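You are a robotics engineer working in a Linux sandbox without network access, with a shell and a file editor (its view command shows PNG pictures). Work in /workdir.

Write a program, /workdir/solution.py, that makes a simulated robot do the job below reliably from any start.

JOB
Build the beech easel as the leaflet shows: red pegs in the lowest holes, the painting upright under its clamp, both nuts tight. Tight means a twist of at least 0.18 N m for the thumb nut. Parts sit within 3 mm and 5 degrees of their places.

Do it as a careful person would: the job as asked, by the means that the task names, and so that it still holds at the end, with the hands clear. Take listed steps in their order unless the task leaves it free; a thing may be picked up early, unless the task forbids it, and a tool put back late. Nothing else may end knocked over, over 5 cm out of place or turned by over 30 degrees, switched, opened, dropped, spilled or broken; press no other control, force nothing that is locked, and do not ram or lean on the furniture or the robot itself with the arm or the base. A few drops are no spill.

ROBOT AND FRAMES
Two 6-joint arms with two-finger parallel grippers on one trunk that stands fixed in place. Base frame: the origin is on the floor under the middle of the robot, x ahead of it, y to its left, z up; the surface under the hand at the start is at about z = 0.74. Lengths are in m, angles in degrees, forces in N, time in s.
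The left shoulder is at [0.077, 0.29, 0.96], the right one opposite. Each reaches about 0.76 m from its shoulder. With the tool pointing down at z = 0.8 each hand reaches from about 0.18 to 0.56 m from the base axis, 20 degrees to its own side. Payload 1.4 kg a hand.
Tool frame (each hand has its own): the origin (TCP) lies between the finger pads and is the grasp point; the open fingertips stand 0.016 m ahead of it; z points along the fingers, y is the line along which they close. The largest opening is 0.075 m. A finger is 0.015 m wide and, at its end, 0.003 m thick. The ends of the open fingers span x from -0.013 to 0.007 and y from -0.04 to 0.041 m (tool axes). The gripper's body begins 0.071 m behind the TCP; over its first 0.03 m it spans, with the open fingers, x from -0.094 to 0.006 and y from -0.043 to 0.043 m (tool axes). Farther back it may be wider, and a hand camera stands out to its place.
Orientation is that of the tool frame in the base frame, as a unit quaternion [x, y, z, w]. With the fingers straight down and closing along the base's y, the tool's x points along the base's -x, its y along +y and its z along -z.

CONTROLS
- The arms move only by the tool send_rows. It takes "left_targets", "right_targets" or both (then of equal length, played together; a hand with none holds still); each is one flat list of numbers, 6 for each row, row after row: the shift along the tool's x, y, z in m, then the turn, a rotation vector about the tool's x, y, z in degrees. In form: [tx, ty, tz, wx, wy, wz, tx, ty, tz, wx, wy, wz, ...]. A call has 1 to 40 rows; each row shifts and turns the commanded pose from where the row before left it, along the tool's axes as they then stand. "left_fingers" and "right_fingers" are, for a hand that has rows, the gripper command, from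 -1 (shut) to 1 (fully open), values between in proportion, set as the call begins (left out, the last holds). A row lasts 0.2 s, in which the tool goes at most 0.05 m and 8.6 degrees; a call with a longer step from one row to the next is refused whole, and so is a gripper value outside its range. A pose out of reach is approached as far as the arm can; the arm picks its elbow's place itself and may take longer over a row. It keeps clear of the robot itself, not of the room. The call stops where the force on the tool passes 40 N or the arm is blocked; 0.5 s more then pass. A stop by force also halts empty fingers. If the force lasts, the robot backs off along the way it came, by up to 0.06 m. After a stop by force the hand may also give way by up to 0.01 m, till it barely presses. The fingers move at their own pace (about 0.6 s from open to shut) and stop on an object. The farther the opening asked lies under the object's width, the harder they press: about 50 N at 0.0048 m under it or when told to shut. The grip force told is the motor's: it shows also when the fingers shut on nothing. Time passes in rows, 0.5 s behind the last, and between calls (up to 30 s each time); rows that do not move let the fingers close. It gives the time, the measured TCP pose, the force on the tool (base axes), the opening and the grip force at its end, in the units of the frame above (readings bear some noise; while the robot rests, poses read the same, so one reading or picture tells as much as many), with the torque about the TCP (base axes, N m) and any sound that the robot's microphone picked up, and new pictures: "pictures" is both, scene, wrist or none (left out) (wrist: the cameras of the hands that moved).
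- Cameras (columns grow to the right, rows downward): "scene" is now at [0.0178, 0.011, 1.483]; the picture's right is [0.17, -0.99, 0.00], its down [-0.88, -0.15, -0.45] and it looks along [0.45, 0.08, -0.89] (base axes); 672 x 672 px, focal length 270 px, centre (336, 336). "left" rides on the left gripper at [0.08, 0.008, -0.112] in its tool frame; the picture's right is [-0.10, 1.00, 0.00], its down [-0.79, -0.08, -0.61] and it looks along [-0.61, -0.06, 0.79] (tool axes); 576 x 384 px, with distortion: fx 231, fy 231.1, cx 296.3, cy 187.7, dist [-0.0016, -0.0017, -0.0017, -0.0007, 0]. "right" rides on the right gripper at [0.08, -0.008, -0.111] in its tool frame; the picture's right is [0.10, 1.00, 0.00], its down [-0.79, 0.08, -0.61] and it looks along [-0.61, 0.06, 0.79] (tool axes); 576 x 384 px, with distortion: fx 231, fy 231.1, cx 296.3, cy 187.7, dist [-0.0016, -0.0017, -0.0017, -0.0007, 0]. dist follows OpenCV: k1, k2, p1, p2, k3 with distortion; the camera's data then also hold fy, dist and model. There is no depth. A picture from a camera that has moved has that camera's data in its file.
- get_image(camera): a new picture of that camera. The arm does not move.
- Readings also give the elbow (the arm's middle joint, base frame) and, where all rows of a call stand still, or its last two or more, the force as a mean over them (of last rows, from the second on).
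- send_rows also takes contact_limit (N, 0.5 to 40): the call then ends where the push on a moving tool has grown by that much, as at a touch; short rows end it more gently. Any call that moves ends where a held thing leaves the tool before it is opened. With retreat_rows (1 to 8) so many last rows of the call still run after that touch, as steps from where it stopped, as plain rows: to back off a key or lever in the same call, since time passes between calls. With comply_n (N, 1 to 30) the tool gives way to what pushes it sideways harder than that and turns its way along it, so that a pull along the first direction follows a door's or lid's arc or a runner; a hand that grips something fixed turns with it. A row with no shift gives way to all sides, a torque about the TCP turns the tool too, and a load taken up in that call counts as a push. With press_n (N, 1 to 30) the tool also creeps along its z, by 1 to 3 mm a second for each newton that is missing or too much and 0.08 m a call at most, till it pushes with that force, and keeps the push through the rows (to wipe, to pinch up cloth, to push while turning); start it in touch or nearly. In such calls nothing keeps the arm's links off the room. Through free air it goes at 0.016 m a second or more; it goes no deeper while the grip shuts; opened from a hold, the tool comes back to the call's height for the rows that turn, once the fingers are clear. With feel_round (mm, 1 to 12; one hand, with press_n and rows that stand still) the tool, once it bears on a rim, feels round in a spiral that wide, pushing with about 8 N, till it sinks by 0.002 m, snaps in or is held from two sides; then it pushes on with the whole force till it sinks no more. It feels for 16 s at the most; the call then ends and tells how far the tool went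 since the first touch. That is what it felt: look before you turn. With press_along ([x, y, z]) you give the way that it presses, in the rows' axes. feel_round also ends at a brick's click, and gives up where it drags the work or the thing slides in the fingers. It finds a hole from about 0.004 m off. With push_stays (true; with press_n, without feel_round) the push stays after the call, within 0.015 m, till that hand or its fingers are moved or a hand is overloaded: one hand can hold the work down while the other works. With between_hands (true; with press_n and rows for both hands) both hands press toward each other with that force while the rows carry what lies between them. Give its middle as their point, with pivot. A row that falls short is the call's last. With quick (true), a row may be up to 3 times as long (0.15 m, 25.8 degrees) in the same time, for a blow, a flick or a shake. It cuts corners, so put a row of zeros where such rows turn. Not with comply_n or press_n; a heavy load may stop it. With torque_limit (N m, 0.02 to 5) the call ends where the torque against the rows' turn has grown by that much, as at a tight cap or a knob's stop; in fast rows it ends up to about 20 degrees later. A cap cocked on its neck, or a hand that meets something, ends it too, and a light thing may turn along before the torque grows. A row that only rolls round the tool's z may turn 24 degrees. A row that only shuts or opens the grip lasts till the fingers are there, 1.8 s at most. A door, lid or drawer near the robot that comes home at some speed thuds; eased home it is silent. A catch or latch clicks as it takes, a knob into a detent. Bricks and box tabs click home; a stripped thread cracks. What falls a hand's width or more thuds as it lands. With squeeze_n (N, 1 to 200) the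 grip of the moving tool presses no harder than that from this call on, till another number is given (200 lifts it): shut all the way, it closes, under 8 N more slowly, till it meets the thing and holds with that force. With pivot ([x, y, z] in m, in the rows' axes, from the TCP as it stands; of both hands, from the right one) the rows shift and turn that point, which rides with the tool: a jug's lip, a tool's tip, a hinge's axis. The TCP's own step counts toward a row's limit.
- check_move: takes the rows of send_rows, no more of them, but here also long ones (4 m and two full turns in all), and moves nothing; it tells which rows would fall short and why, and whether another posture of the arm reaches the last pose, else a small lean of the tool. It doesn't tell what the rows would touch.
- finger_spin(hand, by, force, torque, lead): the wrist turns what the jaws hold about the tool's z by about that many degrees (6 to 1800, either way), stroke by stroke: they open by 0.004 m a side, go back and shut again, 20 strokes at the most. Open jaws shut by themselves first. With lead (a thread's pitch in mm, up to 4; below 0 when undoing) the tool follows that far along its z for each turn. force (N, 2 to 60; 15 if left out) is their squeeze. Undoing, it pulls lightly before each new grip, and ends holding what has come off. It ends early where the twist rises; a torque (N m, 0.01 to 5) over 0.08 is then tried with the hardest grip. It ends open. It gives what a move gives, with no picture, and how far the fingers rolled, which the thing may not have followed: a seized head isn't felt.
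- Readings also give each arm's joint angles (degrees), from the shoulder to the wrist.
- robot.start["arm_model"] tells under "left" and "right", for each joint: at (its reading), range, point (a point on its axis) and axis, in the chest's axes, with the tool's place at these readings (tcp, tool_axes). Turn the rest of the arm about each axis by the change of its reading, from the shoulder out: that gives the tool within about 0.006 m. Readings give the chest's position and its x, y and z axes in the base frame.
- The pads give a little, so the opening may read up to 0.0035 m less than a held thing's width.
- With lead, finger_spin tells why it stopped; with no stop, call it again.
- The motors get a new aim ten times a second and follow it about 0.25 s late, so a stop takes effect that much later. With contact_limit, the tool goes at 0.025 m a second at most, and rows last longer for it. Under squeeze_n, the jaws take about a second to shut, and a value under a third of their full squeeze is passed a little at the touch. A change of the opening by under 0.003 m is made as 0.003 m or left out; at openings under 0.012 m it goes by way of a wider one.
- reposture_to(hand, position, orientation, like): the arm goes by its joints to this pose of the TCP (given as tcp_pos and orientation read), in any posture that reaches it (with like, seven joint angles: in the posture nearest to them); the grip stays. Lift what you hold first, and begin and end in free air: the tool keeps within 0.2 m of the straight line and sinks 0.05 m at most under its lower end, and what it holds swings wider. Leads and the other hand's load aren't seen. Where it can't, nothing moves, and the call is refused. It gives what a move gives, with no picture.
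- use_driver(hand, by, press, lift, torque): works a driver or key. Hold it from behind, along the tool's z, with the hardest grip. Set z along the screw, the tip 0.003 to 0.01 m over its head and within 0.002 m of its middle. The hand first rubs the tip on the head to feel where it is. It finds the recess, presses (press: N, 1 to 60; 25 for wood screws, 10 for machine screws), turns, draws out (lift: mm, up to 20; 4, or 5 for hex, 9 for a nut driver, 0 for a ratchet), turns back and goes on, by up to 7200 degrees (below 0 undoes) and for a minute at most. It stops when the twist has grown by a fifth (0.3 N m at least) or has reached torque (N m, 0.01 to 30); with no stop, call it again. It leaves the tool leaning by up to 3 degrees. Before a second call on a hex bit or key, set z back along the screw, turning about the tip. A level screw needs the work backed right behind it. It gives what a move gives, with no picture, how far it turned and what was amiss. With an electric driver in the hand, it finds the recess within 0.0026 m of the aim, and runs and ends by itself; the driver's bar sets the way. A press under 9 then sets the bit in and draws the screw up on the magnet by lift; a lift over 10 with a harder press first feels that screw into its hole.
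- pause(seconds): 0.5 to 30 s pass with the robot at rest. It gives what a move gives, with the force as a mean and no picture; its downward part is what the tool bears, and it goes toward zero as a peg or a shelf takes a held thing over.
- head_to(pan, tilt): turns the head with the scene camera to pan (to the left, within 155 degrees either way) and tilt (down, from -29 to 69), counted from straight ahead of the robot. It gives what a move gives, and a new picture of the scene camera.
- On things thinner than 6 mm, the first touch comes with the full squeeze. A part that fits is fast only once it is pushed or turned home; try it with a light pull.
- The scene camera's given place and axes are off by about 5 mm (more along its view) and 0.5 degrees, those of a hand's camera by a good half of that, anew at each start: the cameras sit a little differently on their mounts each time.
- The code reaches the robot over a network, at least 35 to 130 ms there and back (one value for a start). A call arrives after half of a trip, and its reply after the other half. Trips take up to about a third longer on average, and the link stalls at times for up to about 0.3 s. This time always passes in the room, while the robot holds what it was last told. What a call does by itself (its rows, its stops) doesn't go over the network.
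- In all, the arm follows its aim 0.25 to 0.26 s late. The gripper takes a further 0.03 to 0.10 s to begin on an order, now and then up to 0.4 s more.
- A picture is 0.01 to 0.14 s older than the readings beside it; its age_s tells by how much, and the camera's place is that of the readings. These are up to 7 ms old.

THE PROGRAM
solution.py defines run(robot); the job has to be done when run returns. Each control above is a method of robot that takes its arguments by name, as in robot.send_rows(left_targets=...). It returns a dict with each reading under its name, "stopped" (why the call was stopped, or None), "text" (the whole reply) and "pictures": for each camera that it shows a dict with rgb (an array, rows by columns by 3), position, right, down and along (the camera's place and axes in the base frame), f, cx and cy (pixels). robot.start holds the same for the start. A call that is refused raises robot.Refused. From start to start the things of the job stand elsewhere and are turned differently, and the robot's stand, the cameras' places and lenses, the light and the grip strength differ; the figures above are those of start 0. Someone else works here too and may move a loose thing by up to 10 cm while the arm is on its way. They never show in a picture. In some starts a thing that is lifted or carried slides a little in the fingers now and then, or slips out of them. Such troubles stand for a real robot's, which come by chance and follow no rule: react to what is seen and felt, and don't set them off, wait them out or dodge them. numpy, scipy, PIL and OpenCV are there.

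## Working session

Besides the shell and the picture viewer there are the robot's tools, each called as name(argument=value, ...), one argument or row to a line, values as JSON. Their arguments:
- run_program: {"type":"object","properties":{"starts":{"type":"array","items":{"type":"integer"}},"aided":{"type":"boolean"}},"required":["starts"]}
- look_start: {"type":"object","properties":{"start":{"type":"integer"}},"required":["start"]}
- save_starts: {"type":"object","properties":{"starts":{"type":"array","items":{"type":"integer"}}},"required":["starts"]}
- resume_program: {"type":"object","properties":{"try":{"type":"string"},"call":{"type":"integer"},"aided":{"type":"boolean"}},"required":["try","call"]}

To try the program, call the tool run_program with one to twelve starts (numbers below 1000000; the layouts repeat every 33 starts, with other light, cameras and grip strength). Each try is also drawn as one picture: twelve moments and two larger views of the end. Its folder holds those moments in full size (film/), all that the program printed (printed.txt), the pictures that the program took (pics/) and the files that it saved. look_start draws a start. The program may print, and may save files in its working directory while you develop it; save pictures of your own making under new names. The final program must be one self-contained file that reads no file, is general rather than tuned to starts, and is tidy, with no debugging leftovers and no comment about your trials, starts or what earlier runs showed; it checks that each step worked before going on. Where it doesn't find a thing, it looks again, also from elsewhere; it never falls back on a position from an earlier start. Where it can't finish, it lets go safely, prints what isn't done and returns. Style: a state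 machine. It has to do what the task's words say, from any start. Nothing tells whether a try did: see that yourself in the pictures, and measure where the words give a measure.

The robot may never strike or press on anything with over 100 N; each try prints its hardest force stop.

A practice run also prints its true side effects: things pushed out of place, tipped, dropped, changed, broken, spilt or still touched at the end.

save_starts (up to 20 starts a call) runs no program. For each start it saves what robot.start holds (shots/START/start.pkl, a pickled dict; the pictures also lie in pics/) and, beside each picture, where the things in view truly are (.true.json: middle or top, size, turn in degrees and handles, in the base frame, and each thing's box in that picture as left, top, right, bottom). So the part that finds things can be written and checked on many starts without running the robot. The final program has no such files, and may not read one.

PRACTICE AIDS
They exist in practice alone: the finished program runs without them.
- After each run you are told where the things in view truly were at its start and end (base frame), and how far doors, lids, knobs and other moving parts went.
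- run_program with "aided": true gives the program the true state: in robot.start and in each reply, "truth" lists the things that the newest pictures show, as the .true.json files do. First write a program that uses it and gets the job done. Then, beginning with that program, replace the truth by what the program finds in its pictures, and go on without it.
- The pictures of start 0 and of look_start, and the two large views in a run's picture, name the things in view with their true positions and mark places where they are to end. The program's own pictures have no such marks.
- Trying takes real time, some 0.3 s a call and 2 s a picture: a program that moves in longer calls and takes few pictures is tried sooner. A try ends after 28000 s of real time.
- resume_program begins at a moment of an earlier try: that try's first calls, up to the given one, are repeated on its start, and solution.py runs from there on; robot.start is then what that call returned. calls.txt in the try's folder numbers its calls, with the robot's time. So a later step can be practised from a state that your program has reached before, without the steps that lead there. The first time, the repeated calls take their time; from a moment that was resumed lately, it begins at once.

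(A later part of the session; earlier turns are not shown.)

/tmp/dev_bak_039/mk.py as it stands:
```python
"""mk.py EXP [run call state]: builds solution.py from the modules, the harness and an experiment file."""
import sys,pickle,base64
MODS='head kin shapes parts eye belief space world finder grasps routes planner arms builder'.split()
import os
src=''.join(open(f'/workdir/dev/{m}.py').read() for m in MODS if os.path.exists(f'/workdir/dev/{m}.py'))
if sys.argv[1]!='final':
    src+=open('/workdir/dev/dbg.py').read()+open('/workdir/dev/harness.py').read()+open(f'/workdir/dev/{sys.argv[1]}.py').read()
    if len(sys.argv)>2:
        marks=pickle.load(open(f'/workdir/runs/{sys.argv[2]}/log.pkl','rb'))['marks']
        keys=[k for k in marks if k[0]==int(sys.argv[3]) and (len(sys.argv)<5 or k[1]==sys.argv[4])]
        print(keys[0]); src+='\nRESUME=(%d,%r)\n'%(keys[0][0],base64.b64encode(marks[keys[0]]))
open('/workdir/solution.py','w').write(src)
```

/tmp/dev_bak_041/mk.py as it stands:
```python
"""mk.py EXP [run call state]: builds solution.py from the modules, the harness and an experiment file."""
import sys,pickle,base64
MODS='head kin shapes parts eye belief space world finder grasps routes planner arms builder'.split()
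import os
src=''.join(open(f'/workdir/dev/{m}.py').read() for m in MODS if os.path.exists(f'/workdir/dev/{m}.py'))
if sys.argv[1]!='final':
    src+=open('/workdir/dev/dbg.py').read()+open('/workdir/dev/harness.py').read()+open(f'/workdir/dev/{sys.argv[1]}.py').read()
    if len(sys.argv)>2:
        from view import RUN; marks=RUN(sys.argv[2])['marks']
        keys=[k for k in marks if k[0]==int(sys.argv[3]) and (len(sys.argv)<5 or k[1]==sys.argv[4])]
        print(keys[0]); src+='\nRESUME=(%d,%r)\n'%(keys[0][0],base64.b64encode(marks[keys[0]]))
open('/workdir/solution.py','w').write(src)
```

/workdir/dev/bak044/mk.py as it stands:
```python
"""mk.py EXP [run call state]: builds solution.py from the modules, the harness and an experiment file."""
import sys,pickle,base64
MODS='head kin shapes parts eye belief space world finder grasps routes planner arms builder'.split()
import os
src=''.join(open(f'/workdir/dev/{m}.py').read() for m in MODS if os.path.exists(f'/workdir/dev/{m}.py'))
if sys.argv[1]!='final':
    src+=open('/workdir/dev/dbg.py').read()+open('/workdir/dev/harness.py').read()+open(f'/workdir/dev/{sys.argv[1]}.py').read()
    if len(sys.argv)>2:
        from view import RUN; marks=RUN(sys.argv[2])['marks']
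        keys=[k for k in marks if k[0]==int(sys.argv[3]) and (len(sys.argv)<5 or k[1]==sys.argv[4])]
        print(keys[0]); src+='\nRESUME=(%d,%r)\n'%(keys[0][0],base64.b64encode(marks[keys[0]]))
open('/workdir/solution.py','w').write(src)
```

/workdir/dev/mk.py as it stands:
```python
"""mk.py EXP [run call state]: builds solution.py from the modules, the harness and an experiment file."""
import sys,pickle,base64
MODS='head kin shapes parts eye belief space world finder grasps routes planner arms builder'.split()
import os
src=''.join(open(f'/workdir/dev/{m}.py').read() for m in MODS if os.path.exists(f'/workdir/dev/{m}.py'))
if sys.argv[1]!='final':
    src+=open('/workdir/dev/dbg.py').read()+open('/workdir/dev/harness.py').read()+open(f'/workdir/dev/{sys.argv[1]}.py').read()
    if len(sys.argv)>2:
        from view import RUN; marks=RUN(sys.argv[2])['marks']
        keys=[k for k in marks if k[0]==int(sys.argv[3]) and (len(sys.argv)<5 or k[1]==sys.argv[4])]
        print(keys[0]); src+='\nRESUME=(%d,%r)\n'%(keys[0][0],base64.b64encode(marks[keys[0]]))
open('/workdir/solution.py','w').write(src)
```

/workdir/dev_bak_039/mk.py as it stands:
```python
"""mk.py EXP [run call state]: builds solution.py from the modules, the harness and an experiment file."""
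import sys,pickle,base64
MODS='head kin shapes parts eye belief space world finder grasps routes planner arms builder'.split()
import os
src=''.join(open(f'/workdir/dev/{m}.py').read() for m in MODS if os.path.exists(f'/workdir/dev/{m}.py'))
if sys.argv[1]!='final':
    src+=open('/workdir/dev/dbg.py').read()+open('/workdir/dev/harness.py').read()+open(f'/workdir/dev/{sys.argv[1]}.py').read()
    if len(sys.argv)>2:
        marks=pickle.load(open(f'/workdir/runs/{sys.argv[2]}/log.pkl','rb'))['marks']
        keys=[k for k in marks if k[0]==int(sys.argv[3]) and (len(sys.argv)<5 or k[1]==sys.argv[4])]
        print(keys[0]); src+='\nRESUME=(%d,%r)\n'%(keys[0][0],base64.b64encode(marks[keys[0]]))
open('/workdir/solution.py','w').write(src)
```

```bash
cd /workdir/dev; cat arms.py; grep -n "def " planner.py
```

```text
# ---------------------------------------------------------------- moving the arms
# Moves are planned in true joint angles. The aim that is sent leads each joint by what its friction holds it back.

def eased(count):
    share = np.arange(1, count + 1) / count
    return share - 0.8 * np.sin(2 * math.pi * share) / (2 * math.pi)


def within(axes, shift_mm, turn_degrees):
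    """A tolerance along and about the axes of a pose."""
    return np.kron(np.eye(2), axes[:3, :3].T) / spread(shift_mm, turn_degrees)[:, None]


class Arms:
    ROW = np.array([0.046, 8.0])
    SAG = np.array([0.0, -0.13, -0.17, 0.0, 0.0, 0.0])
    SCATTER = np.array([0.11, 0.28, 0.24, 0.11, 0.08, 0.08])
    LEAST_STEP = np.array([0.18, 0.5, 0.4, 0.13, 0.11, 0.11])
    STIFFNESS = np.array([50.0, 60.0, 80.0, 20.0, 10.0, 10.0])

    def __init__(self, robot, world):
        self.robot, self.world = robot, world
        self.aim = {hand: world.tools[hand].readings for hand in HANDS}
        self.learned = {hand: np.zeros((2, 6)) for hand in HANDS}

    def call(self, control, **arguments):
        try:
            reply = getattr(self.robot, control)(**arguments)
        except self.robot.Refused as refusal:
            raise Trouble(f'{control} was refused: {refusal}') from refusal
        self.world.read(reply)
        return reply

    def readings(self, hand):
        return self.world.tools[hand].readings

    def send(self, hand, aims, opening=None, pictures='none', **options):
        """Plays aims (in the readings' angles) as rows and gives the last reply."""
        poses = [fk(hand, self.aim[hand])]
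        for aim in np.clip(aims, LIMITS[:, 0] + 0.7, LIMITS[:, 1] - 0.7):
            for count in itertools.count(1):
                P = fk(hand, np.linspace(self.aim[hand], aim, count + 1))
                if (np.transpose(gap(P[:-1], P[1:])) <= self.ROW).all():
                    break
            poses += list(P[1:])
            self.aim[hand] = aim
        rows = twist(np.array(poses[:-1]), np.array(poses[1:])) * np.repeat([1, math.degrees(1)], 3)
        if opening is not None:
            options[hand + '_fingers'] = float(np.clip(2 * opening / FULL_OPENING - 1, -1, 1))
        for first in range(0, len(rows), 40):
            options[hand + '_targets'] = np.round(rows[first:first + 40], 9).ravel().tolist()
            reply = self.call('send_rows', pictures=pictures if first + 40 >= len(rows) else 'none', **options)
            if reply['stopped'] or 'out of reach' in reply['text']:
                self.aim[hand] = self.readings(hand)
                raise Trouble(f'the {hand} arm stopped: {reply["stopped"] or "out of reach"}')
        return reply

    @staticmethod
    def friction(q):
        return np.array([0.5, 1.15 + 0.96 * math.sin(math.radians(q[1])), 1.05, 1.22, 1.14, 0.82])

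    def lead(self, hand, way):
        """The aims that take the joints through true angles; where they end, and which way each moved last."""
        way = np.asarray(way) - self.world.tools[hand].offset()
        if not np.isfinite(way).all():
            raise Trouble(f'the {hand} arm cannot reach there')
        place, sense, aims = self.readings(hand), np.zeros(6, int), []
        self.learned[hand] *= math.exp(-norm(way[-1] - place) / 80)
        for q in way:
            moves = np.abs(q - place) > 0.1
            sense, place = np.where(moves, np.sign(q - place).astype(int), sense), np.where(moves, q, place)
            aims.append(place + self.SAG + sense * (self.friction(q) + self.learned[hand][sense.clip(0), range(6)]))
        return aims, place, sense

    def follow(self, hand, way, rest=2, learn=True, **options):
        """Goes through true joint angles, one set a row, and rests there."""
        start, learned, (aims, place, sense) = self.readings(hand), self.learned[hand], self.lead(hand, way)
        reply = self.send(hand, aims + [aims[-1]] * rest + [place + self.SAG], **options)
        if learn:
            short = sense * (place - self.readings(hand))
            learned[sense.clip(0), range(6)] += np.where(np.abs(self.readings(hand) - start) > 0.15, 0.6, 0.4) * short
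            np.clip(learned, -0.5 * self.friction(place), 0.8 * self.friction(place), out=learned)
        return reply

    def levers(self, hand, point):
        """What one degree of each joint does at a point that rides with the tool, as twists (6x6)."""
        J = joint_twists(hand, self.world.tools[hand].angles())
        J[:3] += np.cross(J[3:].T, point).T
        return J * math.radians(1)

    def nudge(self, hand, pose, tolerance, point):
        """The small move of a few joints that best brings the tool to a pose, or None if there is no gain.

        The tolerance is a matrix that turns an error (a twist about the point, in the base's axes) into a cost.
        """
        tool = self.world.tools[hand]
        J = tolerance @ self.levers(hand, point)
        wanted = tolerance @ twist(SAME, inv(at(point)) @ pose @ inv(tool.pose()) @ at(point))
        options = [(wanted @ wanted - 1.0, None)]
        for count in range(1, 7):
            for joints in map(list, itertools.combinations(range(6), count)):
                change = np.zeros(6)
                change[joints] = np.linalg.lstsq(J[:, joints], wanted, rcond=None)[0]
                change = np.sign(change) * np.maximum(np.abs(change), self.LEAST_STEP)
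                cost = np.square(J @ change - wanted).sum() + np.square(J * self.SCATTER)[:, joints].sum()
                options.append((cost, change))
        return min(options, key=lambda option: option[0])[1]

    def settle(self, hand, pose, tolerance, point=None, tries=4, **options):
        """Nudges the tool toward a pose until it is near enough, or so many times."""
        tool = self.world.tools[hand]
        for _ in range(tries):
            if gap(tool.pose(), pose)[1] > 3.5:
                self.glide(hand, pose, stride=0.003, swing=1.2, learn=False, **options)
                continue
            change = self.nudge(hand, pose, tolerance, pose[:3, 3] if point is None else point)
            if change is None:
                break
            count = math.ceil(np.abs(change).max() / 0.8)
            self.follow(hand, tool.angles() + np.outer(steps(0, count, 1)[1:] / count, change), rest=3, **options)

    def dip(self, hand, point, depth, **options):
        """Lowers a point that rides with the tool by turning the shoulder alone."""
        change = np.eye(6)[1] * -depth / self.levers(hand, point)[2, 1]
        way = self.world.tools[hand].angles() + np.outer(steps(0, 1, 0.2)[1:], change)
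        return self.follow(hand, way, rest=3, learn=False, **options)

    def glide(self, hand, *poses, stride=0.02, swing=6.0, **options):
        """Goes straight through true tool poses."""
        ends = (self.world.tools[hand].pose(),) + poses
        return self.follow(hand, ik(hand, np.vstack([line(A, B, stride, swing) for A, B in zip(ends, ends[1:])])), **options)

    def beyond(self, hand, q, force, point=None):
        """By how much the joints have to aim beyond their places to push with a force at a point or the TCP."""
        point = fk(hand, q)[:3, 3] if point is None else point
        return np.degrees(np.r_[force, np.cross(point, force)] @ joint_twists(hand, q) / self.STIFFNESS)

    def lean(self, hand, pose, point, force, **options):
        """Goes straight to a pose and on by as much as it takes to push with a force at a point."""
        tool = self.world.tools[hand]
        way = ik(hand, line(tool.pose(), pose, min(max(gap(tool.pose(), pose)[0] / 4, 0.001), 0.005), 1.0))
        return self.follow(hand, way + self.beyond(hand, tool.angles(), force, point) * eased(len(way))[:, None], learn=False, **options)

    def wipe(self, hand, way, point, press, along, beyond_goal):
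        """Goes a way while bearing on a rim, then pushes along it ever harder until the point is at its goal.

        If the point has not dropped by then, the shoulder sinks while the other joints keep pushing.
        """
        q, down = way[-1], -np.sign(self.levers(hand, point)[2, 1])
        bearing = self.beyond(hand, q, -press * UP, point)
        self.send(hand, self.lead(hand, way)[0] + bearing * np.minimum(np.arange(len(way)) / 4, 1)[:, None])
        for _ in range(9):
            if beyond_goal() @ along > -0.5 * MM:
                break
            self.send(hand, [self.aim[hand] + self.beyond(hand, q, 0.8 * along, point)])
        if beyond_goal()[2] > -2.5 * MM:
            sunk = self.readings(hand) + self.SAG + bearing + down * (self.friction(q) + 0.2)
            self.send(hand, np.linspace(self.aim[hand], np.where(np.arange(6) == 1, sunk, self.aim[hand]), 4)[1:])

    def travel(self, hand, space, goal, **options):
        """Goes round the obstacles to true joint angles."""
        tool = self.world.tools[hand]
        path = space.path(tool.angles(), goal, tool.offset()) if np.isfinite(goal).all() else None
        if path is None:
            raise Trouble(f'no free way for the {hand} arm')
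        way = []
        for a, b in zip(path, path[1:]):
            P = fk(hand, np.linspace(a, b, 11))
            length = np.sum(gap(P[:-1], P[1:]), axis=1) / self.ROW
            way += list(a + (b - a) * eased(int(1.8 * length.max()) + 2)[:, None])
        return self.follow(hand, way, **options)

    def relax(self, hand, **options):
        """Stops pushing: the aim comes back to where the joints are."""
        return self.send(hand, np.linspace(self.aim[hand], self.readings(hand) + self.SAG, 4)[1:], **options)

    def grip(self, hand, opening, **options):
        return self.send(hand, [self.aim[hand]] * 2, opening, **options)

    def rebase(self, hand):
        """Makes the aim exactly known again, unless the arms are too close together for that."""
        aim = self.readings(hand) + self.SAG
        T = fk(hand, aim)
        with contextlib.suppress(Trouble):
            self.call('reposture_to', hand=hand, position=T[:3, 3].tolist(),
                      orientation=Rotation.from_matrix(T[:3, :3]).as_quat().tolist(), like=np.insert(aim, 2, 0).tolist())
            self.aim[hand] = aim
34:def cheapest(moves):
38:def parked(hand):
43:def lookouts(hand):
50:def risk(cost):
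55:def best_few(cost, count, within=3.0):
69:    def __init__(self, world):
72:    def easel(self):
75:    def offset(self, hand):
78:    def loose(self, kind=None):
81:    def open_seats(self, kind):
85:    def obstacles(self, without=()):
93:    def obstacles_then(self, kind, without=()):
102:    def room(self, hand, poses, width, obstacles, slacks=SLACKS):
114:    def ways(self, T, grasps):
119:    def swings(self, part, grasps):
131:    def picks(self, part, hand, obstacles):
150:    def arm_cost(self, kind, seat, hand, easel, poses):
158:    def fits(self, kind, up, seat, hand, obstacles, count=200):
172:    def pokes(self, kind, seat, hand, obstacles):
184:    def choose_site(self):
212:    def fetch_cost(self, kind, hand):
217:    def rough_fit(self, kind, seat, hand, sites):
223:    def rough_poke(self, seat, hand, sites):
228:    def tabled(hand, sites, poses, costs):
244:    def site_cost(self, fetch):
254:    def way_home(self, hand):
264:    def vantage(self, hand, points, busy, blind):
278:        def sharpness(eye):
296:    def next_move(self, kind):
317:    def intrudes(self, part):
330:    def ideal(self, part):
340:    def swept(hand, poses):
343:    def clear(self, balls, kept):
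348:    def unblock(self, part):
359:    def direct(self, part):
374:    def free_places(self, part, up, avoid=None):
392:    def put_down(self, move):
404:    def onward(self, part, places, obstacles):
421:    def aside(self, part, avoid=None):
462:    def tip(self, part):
488:    def poke(self, part):
497:    def brace(self, hand, x, busy):
510:    def rake(self, part):
```

run_program(
  starts=[40],
  aided=true,
)

```text
start 40: the program ran to its end; ended at 106 s after 28 calls; force stops 0; side effects: none; picture: runs/047_start40/film.png
truly, at the start (base frame, m): easel sill middle [0.569, -0.083, 0.754], turned 28.0 degrees; easel foot middle [0.493, 0.086, 0.754], turned 102.0 degrees; easel foot middle [0.373, -0.103, 0.754], turned 91.0 degrees; dipper rail middle [0.37, -0.006, 0.754], turned -3.0 degrees; dipper cup middle [0.486, -0.183, 0.757], turned 88.0 degrees; easel upright middle [0.495, 0.146, 0.752], turned -89.0 degrees; ledge peg middle [0.4, 0.197, 0.748], turned -71.0 degrees; easel upright middle [0.58, 0.215, 0.752], turned -76.0 degrees; ledge peg middle [0.287, 0.126, 0.748], turned -71.0 degrees; easel ledge middle [0.401, -0.241, 0.751], turned -92.0 degrees; small canvas painting middle [0.547, 0.295, 0.79], turned 7.0 degrees; canvas clamp middle [0.659, -0.414, 0.751], turned 143.0 degrees; head rail middle [0.456, 0.375, 0.746], turned 8.0 degrees; thumb nut middle [0.321, -0.397, 0.749], turned -27.0 degrees; thumb nut middle [0.6, -0.188, 0.749], turned 144.0 degrees
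truly, at the end (base frame, m): easel sill middle [0.569, -0.083, 0.754], turned 28.0 degrees; easel foot middle [0.493, 0.086, 0.754], turned 102.0 degrees; easel foot middle [0.519, -0.371, 0.754], turned -20.0 degrees; dipper rail middle [0.37, -0.006, 0.754], turned -3.0 degrees; dipper cup middle [0.486, -0.183, 0.757], turned 88.0 degrees; easel upright middle [0.495, 0.146, 0.752], turned -89.0 degrees; ledge peg middle [0.4, 0.197, 0.748], turned -71.0 degrees; easel upright middle [0.58, 0.215, 0.752], turned -76.0 degrees; ledge peg middle [0.287, 0.126, 0.748], turned -71.0 degrees; easel ledge middle [0.344, -0.475, 0.751], turned 20.0 degrees; small canvas painting middle [0.547, 0.295, 0.79], turned 7.0 degrees; canvas clamp middle [0.659, -0.414, 0.751], turned 143.0 degrees; head rail middle [0.456, 0.375, 0.746], turned 8.0 degrees; thumb nut middle [0.321, -0.397, 0.749], turned -27.0 degrees; thumb nut middle [0.6, -0.188, 0.749], turned 144.0 degrees
CAP
WALL 111 cpu 39 {'call': 23, 'pic': 49}
```

```bash
cd /workdir/dev; sed -n 168,183p planner.py; sed -n 486,510p planner.py; grep -n "def pokes_of" -A22 grasps.py; grep -n "def fingertips" -A12 grasps.py
```

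```text
            if np.isfinite(room).any() or first > 200:
                break
        return fittings, cost + room

    def pokes(self, kind, seat, hand, obstacles):
        """The tool's poses (easel's frame) in which an arm can push a part home where the easel is, with their costs."""
        ways, cost = pokes_of(kind.name, seat, hand)
        cost = cost + reach_cost(hand, self.easel() @ ways, self.offset(hand))
        some = np.argsort(cost)[:min(200, np.isfinite(cost).sum())]
        if not len(some):
            return ways[:1, 1], np.full(1, np.inf)
        room = self.room(hand, self.easel() @ ways[some, :1], np.zeros(len(some)), obstacles, np.zeros(1))[0]
        return ways[some, 1], cost[some] + room + body_cost(hand, self.easel() @ ways[some, 1])

    # -------- where the easel is built

        return cheapest(moves)

    def poke(self, part):
        """A move that pushes a seated part home with the shut fingers, or None."""
        seat, moves = part.kind.seats[part.seat], []
        for hand in HANDS:
            poses, cost = self.pokes(part.kind, part.seat, hand, self.obstacles([part]))
            grasp = Grasps(inv(seat) @ poses[cost.argmin()], 0.0, 0.008, 0.0)
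            moves += [Move(cost.min(), part, hand, grasp, (0, 0), SAME, seat, part.seat)] * int(cost.min() < np.inf)
        return cheapest(moves)

    def brace(self, hand, x, busy):
        """The tool's pose (easel's frame) in which the shut fingers press the sill down near some x, or None."""
        tools = fingertips(-UP, np.r_[0:360:20.0], (35, 45, 55, 65, 80), np.r_[0:360:30.0])[0]
        along = np.repeat([-85, -28, 0, 28, 85], len(tools)) * MM
        poses = shift(along, 0.002, 0.028) @ np.tile(tools, (5, 1, 1))
        ways = self.easel() @ shift(z=np.array([0.03, 0.01])) @ poses[:, None]
        cost = reach_cost(hand, ways, self.offset(hand)) + np.square((along - x) / 0.05)
        some = np.nonzero(np.isfinite(cost))[0]
        if len(some):
            room = Space(hand, 0.0, self.obstacles(), other=busy).clearance(ik(hand, ways[some]).reshape(-1, 6), 2.0)
            cost[some] += room_cost(room.reshape(-1, 2).min(1) - 0.003) + body_cost(hand, ways[some, 1])
        return poses[cost.argmin()] if cost.min() < np.inf else None

    def rake(self, part):
135:def pokes_of(name, seat, hand):
136-    """Ways (easel's frame) that bring the shut fingertips from the front to a seated part, and their costs."""
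137-    poked, obstacles = KINDS[name], Obstacles()
138-    for kind in ORDER:
139-        for T in np.delete(kind.seats, [seat] * (kind is poked), 0):
140-            obstacles.add_part(kind, T)
141-    tools, azimuth = fingertips(np.array([0, 1.0, 0]), np.r_[-50:51:10.0], np.r_[10:41:5.0], np.r_[0:360:15.0])
142-    home = at(apply(poked.seats[seat], poked.front * MM)) @ tools
143-    room = np.minimum(*[hand_room(hand, shift(y=y) @ home, np.zeros(len(home)), obstacles, 0.0, (0.0,))[0] for y in (-0.015, 0)])
144-    steep = np.degrees(np.arcsin(unit(apply(tools, (0.08, 0, -0.112)))[:, 2]))
145-    cost = np.square(np.maximum(0.005 - room, 0) / 0.002) + np.square(np.maximum(steep - 40, 0) / 10) + np.square(azimuth / 60)
146-    return np.stack([shift(y=-0.025) @ home, home], 1)[room > 0.0015], cost[room > 0.0015]
124:def fingertips(way, azimuths, pitches, rolls):
125-    """Turns of the shut hand about the origin, placed so that its fingertips touch there when it moves along a way."""
126-    azimuth, pitch, roll = [a.ravel() for a in np.meshgrid(azimuths, pitches, rolls)]
127-    tools = rz(90 + azimuth) @ ry(pitch - 90) @ DOWN @ rz(roll)
128-    tips = apply(tools, corners((FINGER_BACK[0], FINGER_FRONT, -FINGER_OUTSIDE[0], FINGER_OUTSIDE[0], FINGER_Z[0], FINGER_Z[0])))
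129-    ahead = (tips @ way)[..., None]
130-    touch = (tips * np.exp(ahead)).sum(1) / np.exp(ahead).sum(1)
131-    return at(-(touch + (ahead.max(1) - (touch @ way)[:, None]) * way) * MM) @ tools, azimuth
132-
133-
134-@functools.cache
135-def pokes_of(name, seat, hand):
136-    """Ways (easel's frame) that bring the shut fingertips from the front to a seated part, and their costs."""
```

```bash
cd /workdir/dev; python3 mk.py e1; mkdir -p bak048; cp *.py bak048/
```

```text
(no output)
```

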